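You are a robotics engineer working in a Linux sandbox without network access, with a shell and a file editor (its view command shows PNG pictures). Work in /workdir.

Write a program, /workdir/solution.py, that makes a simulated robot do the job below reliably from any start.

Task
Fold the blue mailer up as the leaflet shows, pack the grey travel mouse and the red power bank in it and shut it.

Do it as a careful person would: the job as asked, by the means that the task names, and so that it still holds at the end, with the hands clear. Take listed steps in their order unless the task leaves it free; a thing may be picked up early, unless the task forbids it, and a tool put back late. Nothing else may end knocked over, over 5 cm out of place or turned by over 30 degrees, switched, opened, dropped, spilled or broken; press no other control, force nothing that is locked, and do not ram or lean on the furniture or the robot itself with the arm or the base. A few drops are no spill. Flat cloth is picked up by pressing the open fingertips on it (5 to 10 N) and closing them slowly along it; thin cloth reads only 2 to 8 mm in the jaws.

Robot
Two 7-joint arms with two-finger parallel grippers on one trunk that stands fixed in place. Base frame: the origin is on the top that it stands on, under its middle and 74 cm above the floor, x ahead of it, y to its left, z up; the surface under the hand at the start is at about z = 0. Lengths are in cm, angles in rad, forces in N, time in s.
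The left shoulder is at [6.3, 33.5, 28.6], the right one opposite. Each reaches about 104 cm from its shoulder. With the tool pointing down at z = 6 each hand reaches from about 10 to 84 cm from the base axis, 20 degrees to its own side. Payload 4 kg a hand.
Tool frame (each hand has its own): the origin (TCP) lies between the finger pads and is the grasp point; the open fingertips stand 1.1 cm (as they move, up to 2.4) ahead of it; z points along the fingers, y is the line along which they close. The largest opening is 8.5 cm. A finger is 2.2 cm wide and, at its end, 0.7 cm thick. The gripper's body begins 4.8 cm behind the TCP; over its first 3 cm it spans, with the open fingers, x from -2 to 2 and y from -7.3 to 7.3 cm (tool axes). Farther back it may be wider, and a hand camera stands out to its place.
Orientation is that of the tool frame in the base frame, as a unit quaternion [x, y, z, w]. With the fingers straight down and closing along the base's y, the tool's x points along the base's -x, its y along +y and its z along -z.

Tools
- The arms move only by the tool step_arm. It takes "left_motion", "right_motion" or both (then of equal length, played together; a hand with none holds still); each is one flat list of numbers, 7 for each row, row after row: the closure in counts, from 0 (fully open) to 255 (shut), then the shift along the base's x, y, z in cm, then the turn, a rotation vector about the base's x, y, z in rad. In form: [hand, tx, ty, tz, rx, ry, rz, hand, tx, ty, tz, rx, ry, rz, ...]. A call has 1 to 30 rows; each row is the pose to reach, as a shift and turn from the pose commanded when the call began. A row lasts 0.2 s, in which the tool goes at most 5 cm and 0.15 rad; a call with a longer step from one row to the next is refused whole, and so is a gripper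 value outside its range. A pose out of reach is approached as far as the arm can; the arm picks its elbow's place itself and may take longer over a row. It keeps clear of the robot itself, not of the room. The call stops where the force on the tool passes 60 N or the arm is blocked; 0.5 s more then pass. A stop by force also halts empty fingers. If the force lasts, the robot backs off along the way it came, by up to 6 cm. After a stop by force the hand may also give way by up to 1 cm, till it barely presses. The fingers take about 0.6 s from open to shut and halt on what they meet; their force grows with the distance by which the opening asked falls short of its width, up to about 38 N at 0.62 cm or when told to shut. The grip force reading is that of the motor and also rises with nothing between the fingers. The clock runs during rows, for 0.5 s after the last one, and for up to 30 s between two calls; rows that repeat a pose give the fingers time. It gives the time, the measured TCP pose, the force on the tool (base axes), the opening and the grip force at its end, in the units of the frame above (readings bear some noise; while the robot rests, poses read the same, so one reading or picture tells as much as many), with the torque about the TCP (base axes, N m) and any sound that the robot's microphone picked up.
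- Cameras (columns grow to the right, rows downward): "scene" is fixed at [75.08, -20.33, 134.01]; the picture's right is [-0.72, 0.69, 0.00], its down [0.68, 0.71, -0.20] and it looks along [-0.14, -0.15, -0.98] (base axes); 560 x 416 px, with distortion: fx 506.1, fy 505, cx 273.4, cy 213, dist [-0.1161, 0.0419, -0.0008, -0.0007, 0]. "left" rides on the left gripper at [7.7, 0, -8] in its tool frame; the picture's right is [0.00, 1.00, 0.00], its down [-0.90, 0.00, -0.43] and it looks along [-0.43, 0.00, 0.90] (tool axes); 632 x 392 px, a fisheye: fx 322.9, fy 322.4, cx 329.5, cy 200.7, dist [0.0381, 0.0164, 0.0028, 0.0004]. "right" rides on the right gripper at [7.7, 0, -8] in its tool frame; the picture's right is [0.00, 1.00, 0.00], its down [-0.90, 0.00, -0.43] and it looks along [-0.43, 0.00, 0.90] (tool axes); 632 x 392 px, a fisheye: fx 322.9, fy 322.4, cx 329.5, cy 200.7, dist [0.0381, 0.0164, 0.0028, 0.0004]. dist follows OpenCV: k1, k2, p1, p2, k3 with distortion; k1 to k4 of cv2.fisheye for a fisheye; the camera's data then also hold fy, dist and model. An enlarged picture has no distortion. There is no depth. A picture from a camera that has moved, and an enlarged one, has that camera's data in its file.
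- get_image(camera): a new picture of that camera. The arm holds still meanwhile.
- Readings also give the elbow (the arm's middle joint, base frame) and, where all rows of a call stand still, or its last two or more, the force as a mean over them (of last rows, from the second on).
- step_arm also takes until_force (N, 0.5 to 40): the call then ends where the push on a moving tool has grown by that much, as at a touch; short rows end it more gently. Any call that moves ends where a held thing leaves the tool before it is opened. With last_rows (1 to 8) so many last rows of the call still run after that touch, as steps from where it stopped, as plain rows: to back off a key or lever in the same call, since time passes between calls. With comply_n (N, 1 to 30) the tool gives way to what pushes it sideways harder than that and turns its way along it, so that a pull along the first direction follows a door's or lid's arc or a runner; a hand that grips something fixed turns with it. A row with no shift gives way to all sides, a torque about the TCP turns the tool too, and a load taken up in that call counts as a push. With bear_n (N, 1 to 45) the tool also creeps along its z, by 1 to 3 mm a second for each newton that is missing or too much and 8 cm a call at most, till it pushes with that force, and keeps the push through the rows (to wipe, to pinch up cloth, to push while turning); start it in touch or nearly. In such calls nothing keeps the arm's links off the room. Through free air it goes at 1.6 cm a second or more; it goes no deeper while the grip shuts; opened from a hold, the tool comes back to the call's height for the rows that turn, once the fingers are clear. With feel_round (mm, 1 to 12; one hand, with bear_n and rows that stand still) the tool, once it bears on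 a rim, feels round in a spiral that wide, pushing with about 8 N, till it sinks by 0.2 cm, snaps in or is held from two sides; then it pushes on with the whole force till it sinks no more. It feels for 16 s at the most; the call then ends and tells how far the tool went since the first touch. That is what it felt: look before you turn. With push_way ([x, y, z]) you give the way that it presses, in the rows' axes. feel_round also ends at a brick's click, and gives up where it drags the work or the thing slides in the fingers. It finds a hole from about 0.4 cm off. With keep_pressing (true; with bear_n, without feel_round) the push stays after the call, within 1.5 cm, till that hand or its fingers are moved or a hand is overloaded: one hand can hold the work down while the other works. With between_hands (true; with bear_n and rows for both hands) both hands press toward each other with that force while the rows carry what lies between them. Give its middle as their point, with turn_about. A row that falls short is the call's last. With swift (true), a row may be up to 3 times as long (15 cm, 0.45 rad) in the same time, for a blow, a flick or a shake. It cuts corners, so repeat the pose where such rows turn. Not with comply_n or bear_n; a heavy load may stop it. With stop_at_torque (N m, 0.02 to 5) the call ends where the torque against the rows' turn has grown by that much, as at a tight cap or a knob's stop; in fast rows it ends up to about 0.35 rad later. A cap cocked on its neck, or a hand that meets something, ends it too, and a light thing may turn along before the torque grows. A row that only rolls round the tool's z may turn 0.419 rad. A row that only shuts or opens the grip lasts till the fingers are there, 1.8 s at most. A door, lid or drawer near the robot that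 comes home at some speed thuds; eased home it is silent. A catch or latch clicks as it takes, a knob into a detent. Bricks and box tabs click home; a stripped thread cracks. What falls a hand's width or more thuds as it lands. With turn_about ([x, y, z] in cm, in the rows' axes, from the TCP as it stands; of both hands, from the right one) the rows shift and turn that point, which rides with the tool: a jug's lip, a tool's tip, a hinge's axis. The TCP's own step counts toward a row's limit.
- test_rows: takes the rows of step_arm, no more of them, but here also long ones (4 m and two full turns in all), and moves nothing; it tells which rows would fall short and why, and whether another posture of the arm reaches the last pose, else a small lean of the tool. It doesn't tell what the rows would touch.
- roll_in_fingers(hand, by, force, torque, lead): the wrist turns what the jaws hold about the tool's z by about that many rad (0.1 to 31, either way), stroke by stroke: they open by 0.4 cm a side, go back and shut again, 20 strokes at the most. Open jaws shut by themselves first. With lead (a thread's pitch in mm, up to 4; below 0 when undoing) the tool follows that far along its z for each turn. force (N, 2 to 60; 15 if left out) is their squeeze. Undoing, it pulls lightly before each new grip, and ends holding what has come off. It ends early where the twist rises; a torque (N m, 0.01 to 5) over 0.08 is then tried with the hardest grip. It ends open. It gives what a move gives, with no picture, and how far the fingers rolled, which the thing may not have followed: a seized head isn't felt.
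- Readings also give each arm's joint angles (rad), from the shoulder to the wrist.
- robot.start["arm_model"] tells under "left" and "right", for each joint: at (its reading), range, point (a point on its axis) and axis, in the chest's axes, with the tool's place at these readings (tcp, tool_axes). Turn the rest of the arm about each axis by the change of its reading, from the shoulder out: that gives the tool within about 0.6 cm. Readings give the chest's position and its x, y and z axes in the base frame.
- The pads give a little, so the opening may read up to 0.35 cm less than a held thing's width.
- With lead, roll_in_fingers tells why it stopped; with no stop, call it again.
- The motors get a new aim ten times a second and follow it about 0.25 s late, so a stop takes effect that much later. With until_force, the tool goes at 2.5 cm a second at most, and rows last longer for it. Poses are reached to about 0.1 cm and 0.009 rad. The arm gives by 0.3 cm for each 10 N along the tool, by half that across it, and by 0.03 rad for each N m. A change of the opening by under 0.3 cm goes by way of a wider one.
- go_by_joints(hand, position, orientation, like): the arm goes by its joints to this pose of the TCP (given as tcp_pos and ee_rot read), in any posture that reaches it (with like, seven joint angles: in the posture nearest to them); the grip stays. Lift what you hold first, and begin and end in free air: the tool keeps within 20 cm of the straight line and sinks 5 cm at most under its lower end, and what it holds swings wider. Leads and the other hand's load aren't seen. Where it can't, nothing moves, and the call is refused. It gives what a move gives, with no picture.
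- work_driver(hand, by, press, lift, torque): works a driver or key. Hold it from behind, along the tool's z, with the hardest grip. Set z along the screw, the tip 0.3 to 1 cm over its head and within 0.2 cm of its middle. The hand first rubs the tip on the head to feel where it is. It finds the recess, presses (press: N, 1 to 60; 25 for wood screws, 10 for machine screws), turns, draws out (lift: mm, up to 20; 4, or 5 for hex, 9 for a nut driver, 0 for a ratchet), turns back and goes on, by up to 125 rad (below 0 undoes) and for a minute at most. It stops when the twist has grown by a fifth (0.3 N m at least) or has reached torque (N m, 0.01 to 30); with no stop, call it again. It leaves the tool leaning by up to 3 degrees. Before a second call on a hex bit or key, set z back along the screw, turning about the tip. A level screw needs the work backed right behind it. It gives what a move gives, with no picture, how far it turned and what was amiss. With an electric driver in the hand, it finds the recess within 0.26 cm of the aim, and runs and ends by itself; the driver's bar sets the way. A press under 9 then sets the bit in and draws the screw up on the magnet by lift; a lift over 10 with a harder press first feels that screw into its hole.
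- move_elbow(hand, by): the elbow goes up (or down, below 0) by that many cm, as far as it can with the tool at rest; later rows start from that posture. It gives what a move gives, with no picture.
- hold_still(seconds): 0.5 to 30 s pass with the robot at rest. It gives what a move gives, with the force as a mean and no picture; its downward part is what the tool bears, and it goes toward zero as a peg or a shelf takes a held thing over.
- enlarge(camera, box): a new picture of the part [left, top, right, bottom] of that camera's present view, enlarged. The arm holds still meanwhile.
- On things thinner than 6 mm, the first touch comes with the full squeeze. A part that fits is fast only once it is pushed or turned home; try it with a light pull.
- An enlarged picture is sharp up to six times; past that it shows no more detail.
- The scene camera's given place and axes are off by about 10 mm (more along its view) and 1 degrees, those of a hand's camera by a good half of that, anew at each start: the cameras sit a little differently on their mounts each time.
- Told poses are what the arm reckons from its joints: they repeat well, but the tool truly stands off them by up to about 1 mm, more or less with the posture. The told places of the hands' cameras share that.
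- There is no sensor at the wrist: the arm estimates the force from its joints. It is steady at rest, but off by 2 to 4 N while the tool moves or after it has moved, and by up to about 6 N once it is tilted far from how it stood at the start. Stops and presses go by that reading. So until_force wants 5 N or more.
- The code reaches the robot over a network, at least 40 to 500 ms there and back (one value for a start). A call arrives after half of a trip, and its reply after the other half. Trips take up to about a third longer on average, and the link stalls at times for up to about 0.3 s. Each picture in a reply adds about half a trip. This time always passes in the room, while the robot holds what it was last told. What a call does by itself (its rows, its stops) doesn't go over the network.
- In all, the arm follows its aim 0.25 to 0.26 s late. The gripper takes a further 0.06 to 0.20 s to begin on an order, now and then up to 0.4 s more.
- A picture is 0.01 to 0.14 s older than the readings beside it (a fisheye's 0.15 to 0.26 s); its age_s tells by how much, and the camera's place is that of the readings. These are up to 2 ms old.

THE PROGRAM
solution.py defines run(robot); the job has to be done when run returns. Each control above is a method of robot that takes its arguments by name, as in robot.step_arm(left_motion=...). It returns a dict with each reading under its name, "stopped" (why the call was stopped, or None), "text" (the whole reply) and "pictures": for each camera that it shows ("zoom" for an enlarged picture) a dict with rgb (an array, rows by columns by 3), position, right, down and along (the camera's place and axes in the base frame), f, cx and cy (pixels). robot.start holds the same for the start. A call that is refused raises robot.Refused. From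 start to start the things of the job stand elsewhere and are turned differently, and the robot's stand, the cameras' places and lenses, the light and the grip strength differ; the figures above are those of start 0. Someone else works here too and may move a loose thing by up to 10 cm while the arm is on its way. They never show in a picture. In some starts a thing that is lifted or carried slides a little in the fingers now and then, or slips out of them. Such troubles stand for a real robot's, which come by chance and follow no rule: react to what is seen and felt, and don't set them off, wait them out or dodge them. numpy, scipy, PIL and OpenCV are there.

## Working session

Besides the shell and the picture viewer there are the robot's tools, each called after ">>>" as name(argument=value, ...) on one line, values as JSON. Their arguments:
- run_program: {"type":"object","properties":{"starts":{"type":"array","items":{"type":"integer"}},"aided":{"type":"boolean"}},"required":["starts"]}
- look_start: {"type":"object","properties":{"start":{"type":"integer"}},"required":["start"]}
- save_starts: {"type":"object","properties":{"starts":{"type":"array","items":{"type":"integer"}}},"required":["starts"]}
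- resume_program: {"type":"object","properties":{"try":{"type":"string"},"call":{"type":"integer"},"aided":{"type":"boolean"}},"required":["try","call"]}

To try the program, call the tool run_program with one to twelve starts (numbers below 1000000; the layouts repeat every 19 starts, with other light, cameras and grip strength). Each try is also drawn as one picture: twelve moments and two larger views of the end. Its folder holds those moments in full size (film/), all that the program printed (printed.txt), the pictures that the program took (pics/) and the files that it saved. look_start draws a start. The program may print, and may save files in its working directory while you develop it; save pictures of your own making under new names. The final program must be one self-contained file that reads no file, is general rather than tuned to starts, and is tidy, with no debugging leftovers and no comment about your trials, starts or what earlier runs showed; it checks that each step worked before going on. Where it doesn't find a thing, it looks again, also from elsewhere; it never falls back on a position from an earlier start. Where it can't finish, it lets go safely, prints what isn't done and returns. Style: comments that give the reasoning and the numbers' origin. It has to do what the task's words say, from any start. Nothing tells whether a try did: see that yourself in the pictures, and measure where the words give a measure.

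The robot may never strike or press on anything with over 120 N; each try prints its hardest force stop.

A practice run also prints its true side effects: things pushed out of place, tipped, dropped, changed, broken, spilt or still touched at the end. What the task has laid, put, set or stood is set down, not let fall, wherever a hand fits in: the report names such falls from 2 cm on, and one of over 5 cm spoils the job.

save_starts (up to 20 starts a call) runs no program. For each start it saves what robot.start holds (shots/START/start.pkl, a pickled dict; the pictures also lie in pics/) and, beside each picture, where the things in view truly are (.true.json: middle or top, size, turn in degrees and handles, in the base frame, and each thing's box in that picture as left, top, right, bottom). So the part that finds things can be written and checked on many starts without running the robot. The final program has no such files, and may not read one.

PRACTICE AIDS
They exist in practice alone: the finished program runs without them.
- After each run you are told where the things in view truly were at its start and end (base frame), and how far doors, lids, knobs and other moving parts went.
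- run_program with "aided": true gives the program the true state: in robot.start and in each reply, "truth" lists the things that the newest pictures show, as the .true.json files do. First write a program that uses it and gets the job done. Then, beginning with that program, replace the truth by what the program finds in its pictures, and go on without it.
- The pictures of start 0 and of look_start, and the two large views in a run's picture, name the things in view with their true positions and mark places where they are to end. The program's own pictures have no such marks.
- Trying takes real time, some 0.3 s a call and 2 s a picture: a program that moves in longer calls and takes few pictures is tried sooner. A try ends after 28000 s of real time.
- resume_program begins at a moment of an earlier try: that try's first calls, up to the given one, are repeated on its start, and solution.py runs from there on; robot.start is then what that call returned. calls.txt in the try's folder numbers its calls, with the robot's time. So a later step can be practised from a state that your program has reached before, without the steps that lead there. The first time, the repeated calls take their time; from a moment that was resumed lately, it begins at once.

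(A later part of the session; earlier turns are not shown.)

```bash
cd /workdir; cat src/h_job.py; cat src/c_hands.py; cat dev/st.py
```

```text
# ------------------------------------------------------------------------------- the job

class Job(Packer):
    """Does whichever step the mailer, as last seen, needs next."""

    TRIES, STEPS = 4, 42    # of any one step, and in all; the job takes about 20 if nothing goes wrong

    def next_step(self):
        """The first step that is still to do, as (what it is, method, arguments); None at the end."""
        fold = self.fold
        if self.table is None:
            return 'finding the mailer', self.survey, ()
        if fold['wall', -1] < 45:
            if not self.at_edge():
                return "sliding the mailer to the table's edge", self.slide_to_edge, ()
            return 'folding the front wall', self.fold_front, ()
        if fold['wall', 1] < 45:
            return 'folding the back wall', self.fold_back, ()
        if fold['lid'] < 25 and not self.lies_at(*self.work_place):
            return 'turning the mailer to the arms', self.turn_to_arms, ()
        for s in self.silent:
            return f'pressing the wall at the {HAND[s]} hand home', self.press_home, (s,)
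        open_ends = [s for s in (-1, 1) if s not in self.latched]
        for s in open_ends:
            # An ear that isn't square lies on the side flap, which then doesn't stay up.
            if (s in self.ears_due or min(fold['ear', s, 1], fold['ear', s, -1]) < 62
                    or (s in self.lifted and fold['outer', s] < 18)):
                return f'folding the ears at the {HAND[s]} hand', self.fold_ears, (s,)
        for s in open_ends[::-1]:
            if fold['outer', s] < 18:
                return f'raising the outer wall at the {HAND[s]} hand', self.raise_flap, (s,)
        for s in open_ends:
            return f'rolling the inner wall at the {HAND[s]} hand', self.roll_wall, (s,)
        if fold['lid'] > 80:
            return None
        unpacked = [thing for thing in (self.mouse, self.bank) if not thing.packed]
        if fold['lid'] > 25 and not unpacked:
            return 'shutting the lid', self.shut_lid, ()
        if fold['tuck'] < 30:
            return 'creasing the tuck flap', self.crease_tuck, ()
        for s in ENDS:
            if fold['wing', s] < 80:
                return f'creasing the lid wing at the {HAND[s]} hand', self.crease_wing, (s,)
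        for thing in unpacked:
            return f'packing the {thing.name}', self.pack, (thing,)
        return 'shutting the lid', self.shut_lid, ()

    def let_go(self):
        """Open the fingers a little and draw each hand back the way it points."""
        hands = self.hands
        for s in ENDS:
            hands.aim[s] = hands.measured(s)
            pose = hands.pose(s)
            if pose[0][2] < 21:
                gap = min(FULL, hands.opening(s) + 2) if pose[2] < hands.opening(s) - 0.1 else pose[2]
                try:
                    self.move({s: [backed(pose, 0, gap), backed(pose, 8, gap), raised(backed(pose, 12, gap), 4)]},
                              step=2)
                except Trouble as trouble:
                    print(f'The {HAND[s]} hand could not back off: {trouble}.')

    def do(self):
        tries, lost = {}, False
        while True:
            what, step, arguments = ('seeing the mailer', self.look, ()) if lost else self.next_step() or (None,) * 3
            if what is None:
                print('The mailer is folded, packed and shut.')
                return
            tries[what] = tries.get(what, 0) + 1
            recurring = step in (self.look, self.turn_to_arms, self.pack)
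            if sum(tries.values()) > self.STEPS or tries[what] > self.TRIES * (2 if recurring else 1):
                print(f'Not done: {what}, and the steps after it.')
                return
            try:
                step(*arguments)
                lost = False
            except Trouble as trouble:
                print(f'Trouble while {what}: {trouble}.')
                self.let_go()
                lost = self.table is not None


def run(robot):
    Job(robot).do()
class Hands:
    """Moves the hands. A pose is (fingertips' middle, tool axes, opening), given in `frame`."""

    def __init__(self, robot):
        self.robot, self.now, self.frame = robot, robot.start, Frame()
        self.arms = {s: Arm(robot.start, HAND[s]) for s in ENDS}
        # step_arm takes shifts from the pose last commanded, so that pose is kept track of.
        self.aim = {s: self.measured(s) for s in ENDS}
        self.gap = {s: min(FULL, self.opening(s)) for s in ENDS}
        self.clicks = 0

    def measured(self, s):
        return vec(*self.now[HAND[s] + '_tcp_pos']), Rotation.from_quat(self.now[HAND[s] + '_ee_rot']).as_matrix()

    def opening(self, s):
        return self.now[HAND[s] + '_finger_gap']

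    def joints(self, s):
        return vec(*self.now[HAND[s] + '_joint angles'])

    def force(self, s):
        return vec(*self.now[HAND[s] + '_contact_force']) @ self.frame.axes

    def pose(self, s, measured=False):
        tcp, axes = self.measured(s) if measured else self.aim[s]
        return self.frame.inward(tcp + axes[:, 2] * tip_ahead(self.gap[s])), self.frame.axes.T @ axes, self.gap[s]

    def tcp(self, pose):
        """The TCP's place and axes in the base frame for a pose."""
        axes = self.frame.axes @ pose[1]
        return self.frame.outward(pose[0]) - axes[:, 2] * tip_ahead(pose[2]), axes

    def balls(self):
        return np.vstack([self.arms[s].balls(self.joints(s), min(FULL, self.opening(s))) for s in ENDS])

    def call(self, control, **arguments):
        try:
            self.now = getattr(self.robot, control)(**arguments)
        except self.robot.Refused as refusal:
            raise Trouble(f'{control} was refused: {refusal}') from refusal
        self.clicks += sum(line.count('click') for line in self.now['text'].splitlines()
                           if line.startswith('heard'))
        return self.now['stopped']

    def rows(self, s, way, step, turn):
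        """A way cut into rows of at most `step` cm and `turn` rad."""
        rows, (tip, axes, gap) = [], self.pose(s)
        for next_tip, next_axes, next_gap in way:
            shift, swing = vec(*next_tip) - tip, turn_between(axes, next_axes)
            count = math.ceil(max(np.linalg.norm(shift) / step, np.linalg.norm(swing) / turn,
                                  abs(next_gap - gap) / 2.5, 0.5) - 1e-6)
            rows += [(tip + shift * t, Rotation.from_rotvec(swing * t).as_matrix() @ axes,
                      gap + (next_gap - gap) * t) for t in np.arange(1, count + 1) / count]
            tip, axes, gap = rows[-1]
        return rows

    def motion(self, s, poses):
        """Poses as the rows of step_arm, which count from the pose last commanded."""
        (from_tcp, from_axes), motion = self.aim[s], []
        for pose in poses:
            tcp, axes = self.tcp(pose)
            motion += [round(255 * (1 - pose[2] / FULL)), *(tcp - from_tcp), *turn_between(from_axes, axes)]
        return {HAND[s] + '_motion': [float(x) for x in motion]}

    def move(self, ways, step=3.0, turn=0.12, carrying=False, **options):
        """Lead one or both hands along their ways."""
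        if -1 in ways:
            self.keep_elbow_up()
        rows = {s: self.rows(s, way, step, turn) for s, way in ways.items()}
        resumed = 0
        while any(rows.values()):
            count, motions = min(30, max(map(len, rows.values()))), {}
            for s in rows:
                part = (rows[s] + (rows[s][-1:] or [self.pose(s)]) * count)[:count]
                motions.update(self.motion(s, part))
                self.aim[s], self.gap[s] = self.tcp(part[-1]), part[-1][2]
            stopped = self.call('step_arm', **motions, **options)
            astray = [s for s in rows if self.astray(s)]
            for s in ENDS:
                if stopped or s in astray or (s in rows and 'bear_n' in options):
                    self.aim[s] = self.measured(s)
            # A row that is out of reach ends the call too, though that doesn't count as a stop.
            ended = stopped or astray and re.search('out of reach.*|$', self.now['text']).group()
            if not ended:
                rows = {s: rows[s][count:] for s in rows}
                continue
            row = re.search(r'rows? (\d+)', ended)
            done = min(count, int(row.group(1)) if row else count) - 1
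            for s in rows:
                self.gap[s] = rows[s][min(done, len(rows[s]) - 1)][2] if rows[s] else self.gap[s]
            # Card that slides off a finger counts as a lost load; that does no harm.
            harmless = not stopped or ('left the tool' in stopped and not carrying)
            resumed += 1
            if not harmless or resumed > 5:
                raise Trouble(ended.split(';')[0])
            # Rows that are out of reach come in stretches, so the next one is left out too.
            rows = {s: self.rows(s, rows[s][done:] if stopped else rows[s][done + 2:] or rows[s][done + 1:], step, turn)
                    for s in rows}

    def astray(self, s):
        """Whether a hand is farther from its aim than its give (0.03 cm a newton) explains.

        The robot's own aim has then changed too: a row fell short, or a press had been kept up.
        """
        (tcp, axes), (aim, aim_axes) = self.measured(s), self.aim[s]
        load = np.linalg.norm(self.force(s))
        return (np.linalg.norm(tcp - aim) > 0.3 + 0.06 * load
                or np.linalg.norm(turn_between(axes, aim_axes)) > 0.03 + 0.006 * load)

    def keep_elbow_up(self):
        """The right elbow tends to swing out behind, toward the partition at the table's back."""
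        arm = self.arms[-1]
        if math.degrees(arm.swivel(arm.forward(self.joints(-1))[2])) < -22:
            self.call('move_elbow', hand=HAND[-1], by=6)

    def travel(self, s, pose, swivel=0):
        """Go to a pose in free air and take the elbow-up posture there, as rows let it drift."""
        arm, (tcp, axes) = self.arms[s], self.tcp(pose)
        angles = arm.posture(tcp, axes, swivel)
        if angles is None or arm.room(angles) < 0:
            raise Trouble(f'the {HAND[s]} arm has no posture for the pose wanted')
        stopped = self.call('go_by_joints', hand=HAND[s], position=tcp.tolist(), like=angles.tolist(),
                            orientation=Rotation.from_matrix(axes).as_quat().tolist())
        self.aim[s] = self.measured(s)
        if stopped:
            self.aim[-s] = self.measured(-s)
            raise Trouble(stopped.split(';')[0])

    def settle(self, poses):
        """Lead the hands to poses in free air; an arm whose posture has drifted gets a fresh one."""
        try:
            self.move({s: [pose] for s, pose in poses.items()}, step=4, turn=0.14)
        except Trouble as trouble:
            if 'out of reach' not in str(trouble):
                raise
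            # Rows don't unwind a wrist that is at its joints' ends.
            for s, pose in poses.items():
                self.travel(s, raised(pose, 6))
            self.move({s: [pose] for s, pose in poses.items()})
        for s, pose in poses.items():
            angles = self.arms[s].posture(*self.tcp(pose), 0)
            if (angles is not None and self.arms[s].room(angles) > 3
                    and np.abs(angles - self.joints(s)).max() > math.radians(45)):
                self.travel(s, pose)


import sys, cv2, numpy as np
run=sys.argv[1]; ims=[cv2.imread('runs/%s/snap_%03d.png'%(run,int(n))) for n in sys.argv[2:]]
cv2.imwrite('pics/s.png', np.vstack([i[90:] if 0 else i for i in ims if i is not None]))
```

```bash
cd /workdir; python3 dev/st.py 061_start45 119 121 124; for r in runs/061_start*; do echo $r; grep -m1 -B1 "STEP.*rolling" $r/log.txt | head -1 | cut -c1-150; grep -m6 "press_ears\|  ease:" $r/log.txt | cut -c1-110; done | head -100; grep -n "^ *12[0-9]\|^ *13[0-9]" runs/061_start45/log.txt | cut -c1-200
```

```text
runs/061_start21
LOOK 116 [[205, 199], [176, 159], [176, 150]] 0.2s err -0.25,-0.03 y0.5 rbe 91/85 lbe 87/82 lfe 92/81
  117 press_ears:11  M0.3,0.0,0.2 y-0 t0 |L 9.8,0.0,7.0 F-0,1,1 g6.7 s33 r50
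  118 press_ears:12 bw=69 fw=73 M0.3,0.0,0.2 y-0 t0 |L 9.8,-0.1,6.2 F-0,0,8 g6.8 s33 r51
  119 press_ears:13 bw=90 row=32 fw=85 M0.3,0.0,0.2 y-0 t0 |L 9.7,-0.0,4.5 F-0,-0,11 g2.0 s38 r45
  120 press_ears:15  M0.3,0.0,0.2 y-0 t0 |L 9.7,0.0,4.4 F3,1,20 g2.1 s37 r46
runs/061_start23
LOOK 116 [[213, 204], [177, 165], [175, 153]] 0.3s err -0.20,0.06 y-0.3 rbe 91/86 lfe 86/80
  117 press_ears:11  |L 9.8,0.0,6.9 F2,-0,-0 g6.6 s-1 r56
  118 press_ears:12 bw=72 fw=79 |L 9.6,-0.1,5.9 F2,-1,5 g6.8 s-1 r58
  119 press_ears:13 bw=89 row=31 fw=86 |L 9.9,-0.1,4.5 F1,-0,6 g2.0 s3 r48
  120 press_ears:15  |L 9.7,-0.1,4.5 F5,1,21 g2.1 s3 r49
runs/061_start24
LOOK 116 [[198, 182], [175, 166], [176, 155]] 0.3s err -0.13,-0.03 y0.3 lbe 89/84 lfe 85/80
  117 press_ears:11  |L 9.9,0.0,7.0 F1,1,-0 g6.8 s-2 r56
  118 press_ears:12 bw=70 fw=75 |L 9.7,-0.1,6.0 F0,-1,6 g7.3 s-2 r58
  120 press_ears:13 bw=89 row=31 rwt=1 fw=85 |L 9.7,-0.0,4.7 F1,-0,7 g1.8 s2 r48
  121 press_ears:15 bw=92 rbe=88 fw=88 rfe=86 |L 9.5,0.0,4.4 F1,3,18 g2.2 s2 r49
runs/061_start42
LOOK 116 [[206, 202], [170, 157], [180, 145]] 0.3s err -0.24,0.11 y-0.1 rbe 90/85 lbe 88/84 lfe 93/82
  117 press_ears:11  |L 9.8,-0.0,6.9 F-0,-2,1 g6.7 s17 r55
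  118 press_ears:12 bw=68 fw=73 |L 9.7,-0.1,6.3 F1,1,8 g6.8 s17 r56
  119 press_ears:13 bw=90 row=24 rwt=1 fw=88 |L 9.8,-0.0,4.6 F2,2,8 g1.9 s21 r48
  120 press_ears:15 row=18 fw=90 |L 9.7,0.1,4.3 F3,3,19 g2.1 s21 r48
runs/061_start44
LOOK 118 [[187, 162], [179, 160], [175, 148]] 0.3s err -0.11,0.01 y-0.2 rbe 86/82 rfe 88/83 lbe 90/84 lfe 88/78
  119 press_ears:11  |L 9.8,-0.1,6.9 F0,0,1 g6.6 s17 r54
  120 press_ears:12 bw=67 fw=74 |L 9.7,-0.2,6.2 F1,-0,7 g6.8 s17 r55
  121 press_ears:13 bw=90 row=22 rwt=1 fw=87 |L 9.7,0.1,4.5 F1,1,9 g2.0 s21 r47
  122 press_ears:15  |L 9.7,0.1,4.3 F3,3,20 g2.2 s21 r47
runs/061_start45
LOOK 118 [[203, 201], [177, 170], [170, 141]] 0.3s err -0.15,0.02 y-0.4 rbe 87/82 lfe 87/80
  119 press_ears:11  |L 9.8,-0.0,7.1 F0,0,0 g7.0 s15 r55
  120 press_ears:12 bw=67 fw=75 |L 9.7,-0.1,6.3 F1,-0,6 g7.1 s15 r56
  121 press_ears:13 bw=72 lfe=86 row=18 rwt=1 fw=90 |L 9.8,0.1,4.2 F-0,1,5 g2.2 s19 r48
  122 press_ears:15 bw=72 row=15 |L 9.8,0.1,3.6 F2,-0,17 g2.4 s19 r49
  144 press_ears:11 bw=58 fw=72 |L 9.8,0.0,6.9 F-0,-1,-1 g7.0 s17 r54
  145 press_ears:12 fw=82 |L 9.7,-0.0,5.6 F1,0,2 g7.2 s17 r56
runs/061_start46
LOOK 118 [[199, 187], [174, 165], [171, 151]] 0.3s err -0.07,-0.02 y-1.1 rbe 88/83 lfe 86/80
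  119 press_ears:11  |L 9.8,-0.0,6.9 F-0,1,1 g6.6 s15 r54
  120 press_ears:12 bw=68 fw=74 |L 9.7,-0.2,6.2 F0,-1,6 g6.8 s14 r56
  121 press_ears:13 bw=90 row=24 fw=87 |L 9.8,0.1,4.4 F2,0,7 g2.2 s19 r47
  122 press_ears:15 row=30 |L 9.6,0.2,4.3 F4,2,19 g2.4 s19 r48
runs/061_start47
LOOK 117 [[259, 249], [175, 157], [172, 153]] 0.3s err -0.17,-0.00 y-0.4 lbe 90/83 lfe 89/80
  118 press_ears:11  |L 9.8,-0.1,7.0 F0,0,2 g6.8 s17 r55
  119 press_ears:12 fw=78 bw=71 |L 9.7,-0.2,6.1 F1,-0,5 g6.7 s17 r57
  120 press_ears:13 fw=87 bw=90 row=31 |L 9.8,-0.0,4.5 F2,1,7 g1.8 s21 r47
  121 press_ears:15  |L 9.8,0.0,4.5 F6,0,18 g1.9 s21 r48
runs/061_start52
LOOK 117 [[215, 195], [171, 160], [176, 159]] 0.2s err -0.35,0.05 y-0.3 lbe 87/82 lfe 90/80
  118 press_ears:11  M0.4,-0.0,0.2 y+0 t0 |L 9.8,-0.0,7.0 F1,1,-0 g7.0 s-5 r56
  119 press_ears:12 bw=69 fw=74 M0.4,-0.0,0.2 y+0 t0 |L 9.7,-0.2,6.2 F-1,-1,8 g7.0 s-5 r58
  120 press_ears:13 bw=91 row=27 fw=86 M0.4,-0.0,0.2 y+0 t0 |L 9.7,0.1,4.6 F2,2,10 g2.0 s-2 r48
  121 press_ears:15 fw=88 M0.4,-0.0,0.2 y+0 t0 |L 9.6,0.2,4.4 F2,3,19 g2.1 s-2 r48
runs/061_start54
LOOK 117 [[207, 185], [174, 160], [178, 162]] 0.3s err -0.24,0.12 y0.3 rfe 78/83 lfe 89/80
  118 press_ears:11  |L 9.8,0.1,7.0 F-0,-1,0 g6.9 s-7 r56
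  119 press_ears:12 bw=68 fw=74 |L 9.7,-0.1,6.3 F1,2,7 g7.1 s-6 r58
  120 press_ears:13 bw=91 row=28 rwt=1 fw=89 |L 9.8,0.0,4.6 F-1,-1,10 g2.1 s-3 r49
  121 press_ears:15 bw=92 rfe=86 fw=91 |L 9.6,0.1,4.3 F-1,-1,18 g2.4 s-3 r50
runs/061_start55
LOOK 118 [[213, 209], [175, 164], [177, 154]] 0.3s err -0.07,0.02 y-0.2 rbe 87/83 lbe 89/84 lfe 95/80
  119 press_ears:11  |L 9.8,0.0,6.9 F-0,-0,2 g6.8 s12 r56
  120 press_ears:12 bw=67 |L 9.7,-0.1,6.2 F1,-1,6 g7.3 s12 r57
  121 press_ears:13 bw=90 row=23 fw=89 |L 9.8,-0.1,4.7 F-0,-1,11 g1.9 s16 r49
  122 press_ears:15 bw=91 row=14 fw=90 |L 9.7,0.0,4.5 F2,-0,19 g2.0 s16 r49
runs/061_start56
LOOK 117 [[205, 200], [181, 168], [177, 158]] 0.3s err -0.24,0.13 y-0.3 rbe 88/83 lbe 89/84 lfe 85/80
  118 press_ears:11  |L 9.8,0.0,6.9 F-0,0,-1 g6.8 s33 r51
  119 press_ears:12 bw=70 fw=76 |L 9.7,-0.1,6.0 F-1,-1,7 g7.0 s33 r52
  120 press_ears:13 bw=90 row=30 fw=87 |L 9.8,-0.0,4.5 F-0,-0,8 g2.0 s37 r45
  121 press_ears:15  |L 9.8,0.0,4.4 F4,1,19 g2.1 s37 r45
109:  120 press_ears:12 bw=67 fw=75 |L 9.7,-0.1,6.3 F1,-0,6 g7.1 s15 r56
110:  121 press_ears:13 bw=72 lfe=86 row=18 rwt=1 fw=90 |L 9.8,0.1,4.2 F-0,1,5 g2.2 s19 r48
111:  122 press_ears:15 bw=72 row=15 |L 9.8,0.1,3.6 F2,-0,17 g2.4 s19 r49
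112:  123 ease:2 bw=60 row=19 |L 9.6,0.5,3.8 F3,4,20 g2.8 s21 r44
113:  124 ease:2 bw=53 row=23 |L 9.6,0.9,4.2 F6,6,23 g3.2 s23 r38
115:  128 roll_wall:24 low=37 |R -25.9,0.1,1.1 F-2,0,-0 g0.0 s10 r28
116:  129 roll_wall:25 lfe=89 lbe=86 low=84 |R -10.7,0.1,8.1 F-3,-1,0 g0.0 s1 r25
117:  130 roll_wall:37 lbe=92 low=90 lwt=14 liw=11 |R -9.4,0.1,7.3 F-5,-2,3 g3.2 s2 r31
118:  131 roll_wall:37 lbe=89 lwt=7 liw=77 |R -8.1,0.1,5.8 F-4,3,13 g5.4 s6 r42
119:  132 ease_front:9 bw=54 liw=81 |L 9.6,0.5,3.9 F-1,-2,14 g3.3 s21 r43
120:  133 ease_front:9 lwt=11 rbe=79 |L 9.8,0.7,3.9 F-1,-2,6 g3.3 s22 r43
122:  135 ease_front:9 bw=56 lbe=92 lwt=15 liw=74 rfe=86 row=27 fw=88 |L 9.8,0.7,4.4 F2,-0,1 g3.1 s21 r44
124:  137 roll_wall:37 bw=57 lbe=88 liw=85 rfe=81 rbe=66 fw=73 M-0.3,-0.6,0.2 y-3 t0 |R -8.5,-0.1,2.7 F2,-1,7 g5.6 s16 r32
125:  138 let_go:9 low=88 M-0.3,-0.6,0.2 y-3 t0 |L 10.0,-2.0,20.1 F-0,-0,-2 g3.1 s22 r19
126:  139 let_go:9 lfe=80 lbe=82 low=50 lwt=10 liw=49 M-0.1,-0.7,0.2 y-3 t0 |R -8.7,0.0,18.5 F0,-1,-1 g7.6 s15 r41
```

View /workdir/pics/s.png

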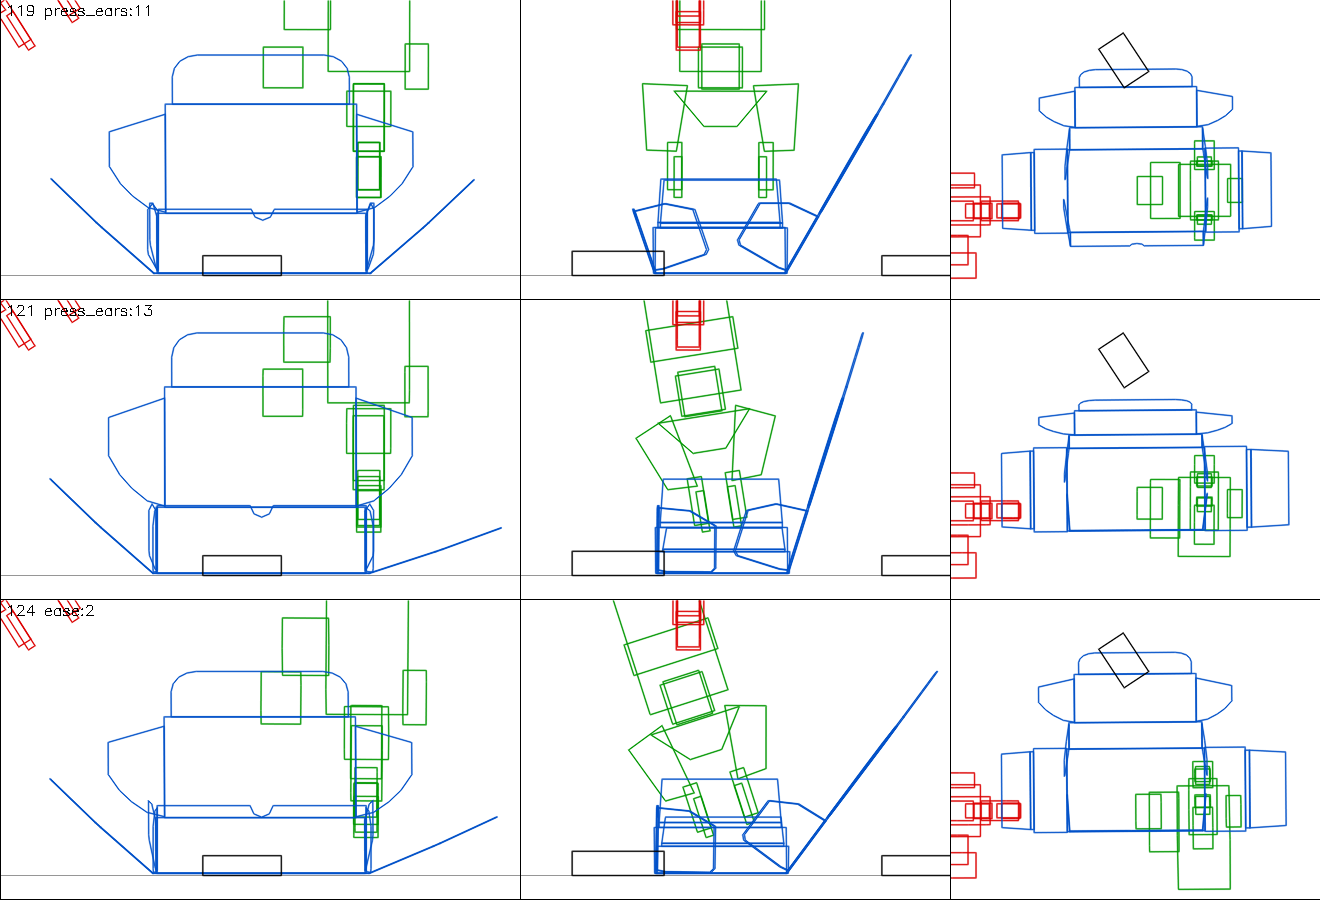

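```bash
cd /workdir; awk '/^STEP call 143/,/^STEP call 172/' runs/061_start45/log.txt | cut -c1-200; grep -n "ear" src/a_geom.py | cut -c1-200; sed -n 160,170p runs/061_start45/calls.txt | cut -c1-200; awk '/pressing the wall/,/creasing/' runs/061_start23/log.txt | cut -c1-200; python3 dev/st.py 061_start45 145 146 166
```

```text
STEP call 143 t301 elbow -14: rolling the inner wall at the right hand
  144 press_ears:11 bw=58 fw=72 |L 9.8,0.0,6.9 F-0,-1,-1 g7.0 s17 r54
  145 press_ears:12 fw=82 |L 9.7,-0.0,5.6 F1,0,2 g7.2 s17 r56
  146 press_ears:13 lfe=87 row=18 fw=90 |L 9.7,-0.1,4.8 F0,0,8 g2.0 s21 r44
  147 press_ears:15 row=1 fw=92 |L 9.8,0.1,3.4 F1,-0,9 g2.3 s21 r46
  148 ease:2  M-0.1,-0.8,0.2 y-1 t0 |L 9.6,0.1,3.5 F0,-3,19 g2.9 s22 r42
  149 ease:2  M-0.3,-1.1,0.3 y-1 t1 |L 9.5,0.4,3.9 F-1,-3,21 g3.4 s24 r35
LOOK 152 [[142, 83], [36, 14], [152, 78]] 1.0s NOT SEEN
  153 roll_wall:29 low=48 M-0.3,-1.1,0.3 y-1 t1 |R -25.2,0.1,4.8 F-1,-2,-2 g0.0 s14 r11
  154 roll_wall:30 low=80 M-0.3,-1.1,0.3 y-1 t1 |R -8.6,0.1,8.1 F-4,-1,-2 g8.1 s10 r33
  155 roll_wall:37 lbe=88 low=87 lwt=17 liw=88 M-0.3,-1.1,0.2 y-1 t0 |R -9.2,0.1,5.2 F1,1,5 g3.6 s11 r34
  156 ease_front:9 rbe=54 M-0.3,-1.5,0.1 y-3 t0 |L 9.7,1.2,3.2 F-2,4,7 g4.6 s23 r41
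  157 ease_front:9 rbe=56 row=11 M-0.3,-1.5,0.2 y-3 t0 |L 10.0,1.0,3.6 F-1,-1,-2 g3.0 s22 r43
  158 ease_front:9 rbe=59 M-0.3,-1.5,0.2 y-3 t0 |L 10.0,1.0,4.2 F0,-1,-1 g3.1 s22 r42
  159 roll_wall:37 bw=60 liw=101 rbe=53 fw=74 M-1.1,-1.0,0.2 y-0 t0 |R -8.8,-0.1,2.7 F1,-2,10 g6.0 s23 r31
  160 let_go:9 rbe=64 M-1.1,-1.0,0.2 y-0 t0 |L 10.0,-1.7,19.8 F0,0,-2 g3.1 s24 r16
  161 let_go:9 lfe=80 lbe=82 low=50 lwt=10 liw=60 M0.6,-0.9,0.2 y-0 t0 |R -8.7,0.2,18.4 F-0,-0,-1 g8.0 s22 r40
  162 settle:3  M0.6,-0.9,0.2 y-0 t0 |L 19.0,-3.0,22.0 F-1,-0,0 g4.0 s11 r52 |R -19.0,-3.0,21.9 F-2,-1,-2 g4.0 s24 r22
LOOK 165 [[199, 187], [181, 150], [155, 144]] 0.4s err -0.11,0.02 y-0.3 rbe 68/64 rfe 84/80 lfe 88/80 lwt 31/10 liw 38/60
STEP call 165 t343 elbow -15: folding the ears at the left hand
  166 hold_floor:4 bw=77 lfe=166 lbe=154 low=89 liw=95 fw=92 M-1.1,-0.3,0.2 y+0 t0 |R -4.2,-0.8,5.9 F-4,4,46 g4.4 s7 r35
    >> stopped in row 3 (right hand): the force on the tool passed its limit at 67 N (the readings are from after the stop); the commanded pose is now the measured one
  167 hold_floor:5 lfe=147 lwt=14 fw=87 M-1.1,-0.2,0.2 y+0 t0 |R -4.0,-0.8,5.9 F-1,-0,7 g3.9 s8 r36
  168 let_go:9 bw=69 lfe=88 lbe=86 low=51 lwt=10 liw=60 fw=72 M-1.1,-0.3,0.2 y+0 t0 |R -9.7,-1.0,20.3 F-1,-0,-0 g4.1 s9 r42
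  169 settle:3  M-1.1,-0.3,0.2 y+0 t0 |L 19.0,-2.9,22.0 F-0,-0,0 g4.0 s11 r54 |R -19.1,-3.1,21.8 F-1,0,-1 g4.0 s22 r24
LOOK 172 [[202, 193], [184, 163], [154, 145]] 0.3s err -0.06,0.10 y-0.2 rbe 69/64 rfe 85/80 lwt 30/10 liw 40/60
STEP call 172 t355 elbow -7: folding the ears at the left hand
42:def bearing(v):
114:    ear = [(EAR_X, 6.2), (10.3, 6.05), (14.4, 6.05), (14.75, 6.4), (14.75, 10.25), (12.4, 11.6),
122:            panels['ear', s, e] = (('wall', e), (s * EAR_X, 0), -s * Y, [(s * x, e * y) for x, y in ear])
160 336.9 s step_arm
161 339.8 s step_arm
162 342.7 s step_arm
163 342.8 s enlarge
164 342.9 s get_image
165 343.0 s get_image
166 348.4 s step_arm
167 349.4 s step_arm
168 352.3 s step_arm
169 355.3 s step_arm
170 355.4 s enlarge
STEP call 167 t390 elbow -7: pressing the wall at the left hand home
  168 press_home:4 rwt=80 M-0.0,-0.3,0.2 y-0 t0 |L 9.5,0.0,1.5 F2,0,-2 g0.9 s-10 r61
  169 drag:5  M-0.3,-0.5,0.2 y-0 t0 |L 9.3,-0.2,1.5 F5,2,20 g0.9 s-10 r61
    >> heard: click, click
  170 drag:5  M-0.3,-0.5,0.2 y-0 t1 |L 9.2,-0.2,1.5 F12,9,56 g0.9 s-10 r61
    >> stopped in row 3 (left hand): the force on the tool passed its limit at 60 N (the readings are from after the stop); the commanded pose is now the measured one
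  171 leave_wall:2 rwt=83 riw=96 M-0.2,-0.5,0.2 y-0 t0 |L 9.5,0.0,0.3 F2,0,1 g1.9 s-10 r62
  172 let_go:9  M-0.3,-0.5,0.2 y-0 t0 |L 9.4,-0.0,16.2 F2,0,-0 g3.0 s-10 r41
  173 settle:3  M-0.3,-0.5,0.2 y-0 t0 |L 19.0,-3.0,21.9 F-2,1,-2 g4.0 s2 r47 |R -19.0,-3.0,21.9 F1,-2,0 g4.0 s15 r25
LOOK 176 [[200, 175], [178, 137], [164, 104]] 0.4s err -0.30,0.14 y0.1 lwt 82/87 liw 98/92
STEP call 176 t408 elbow -7: creasing the tuck flap
```

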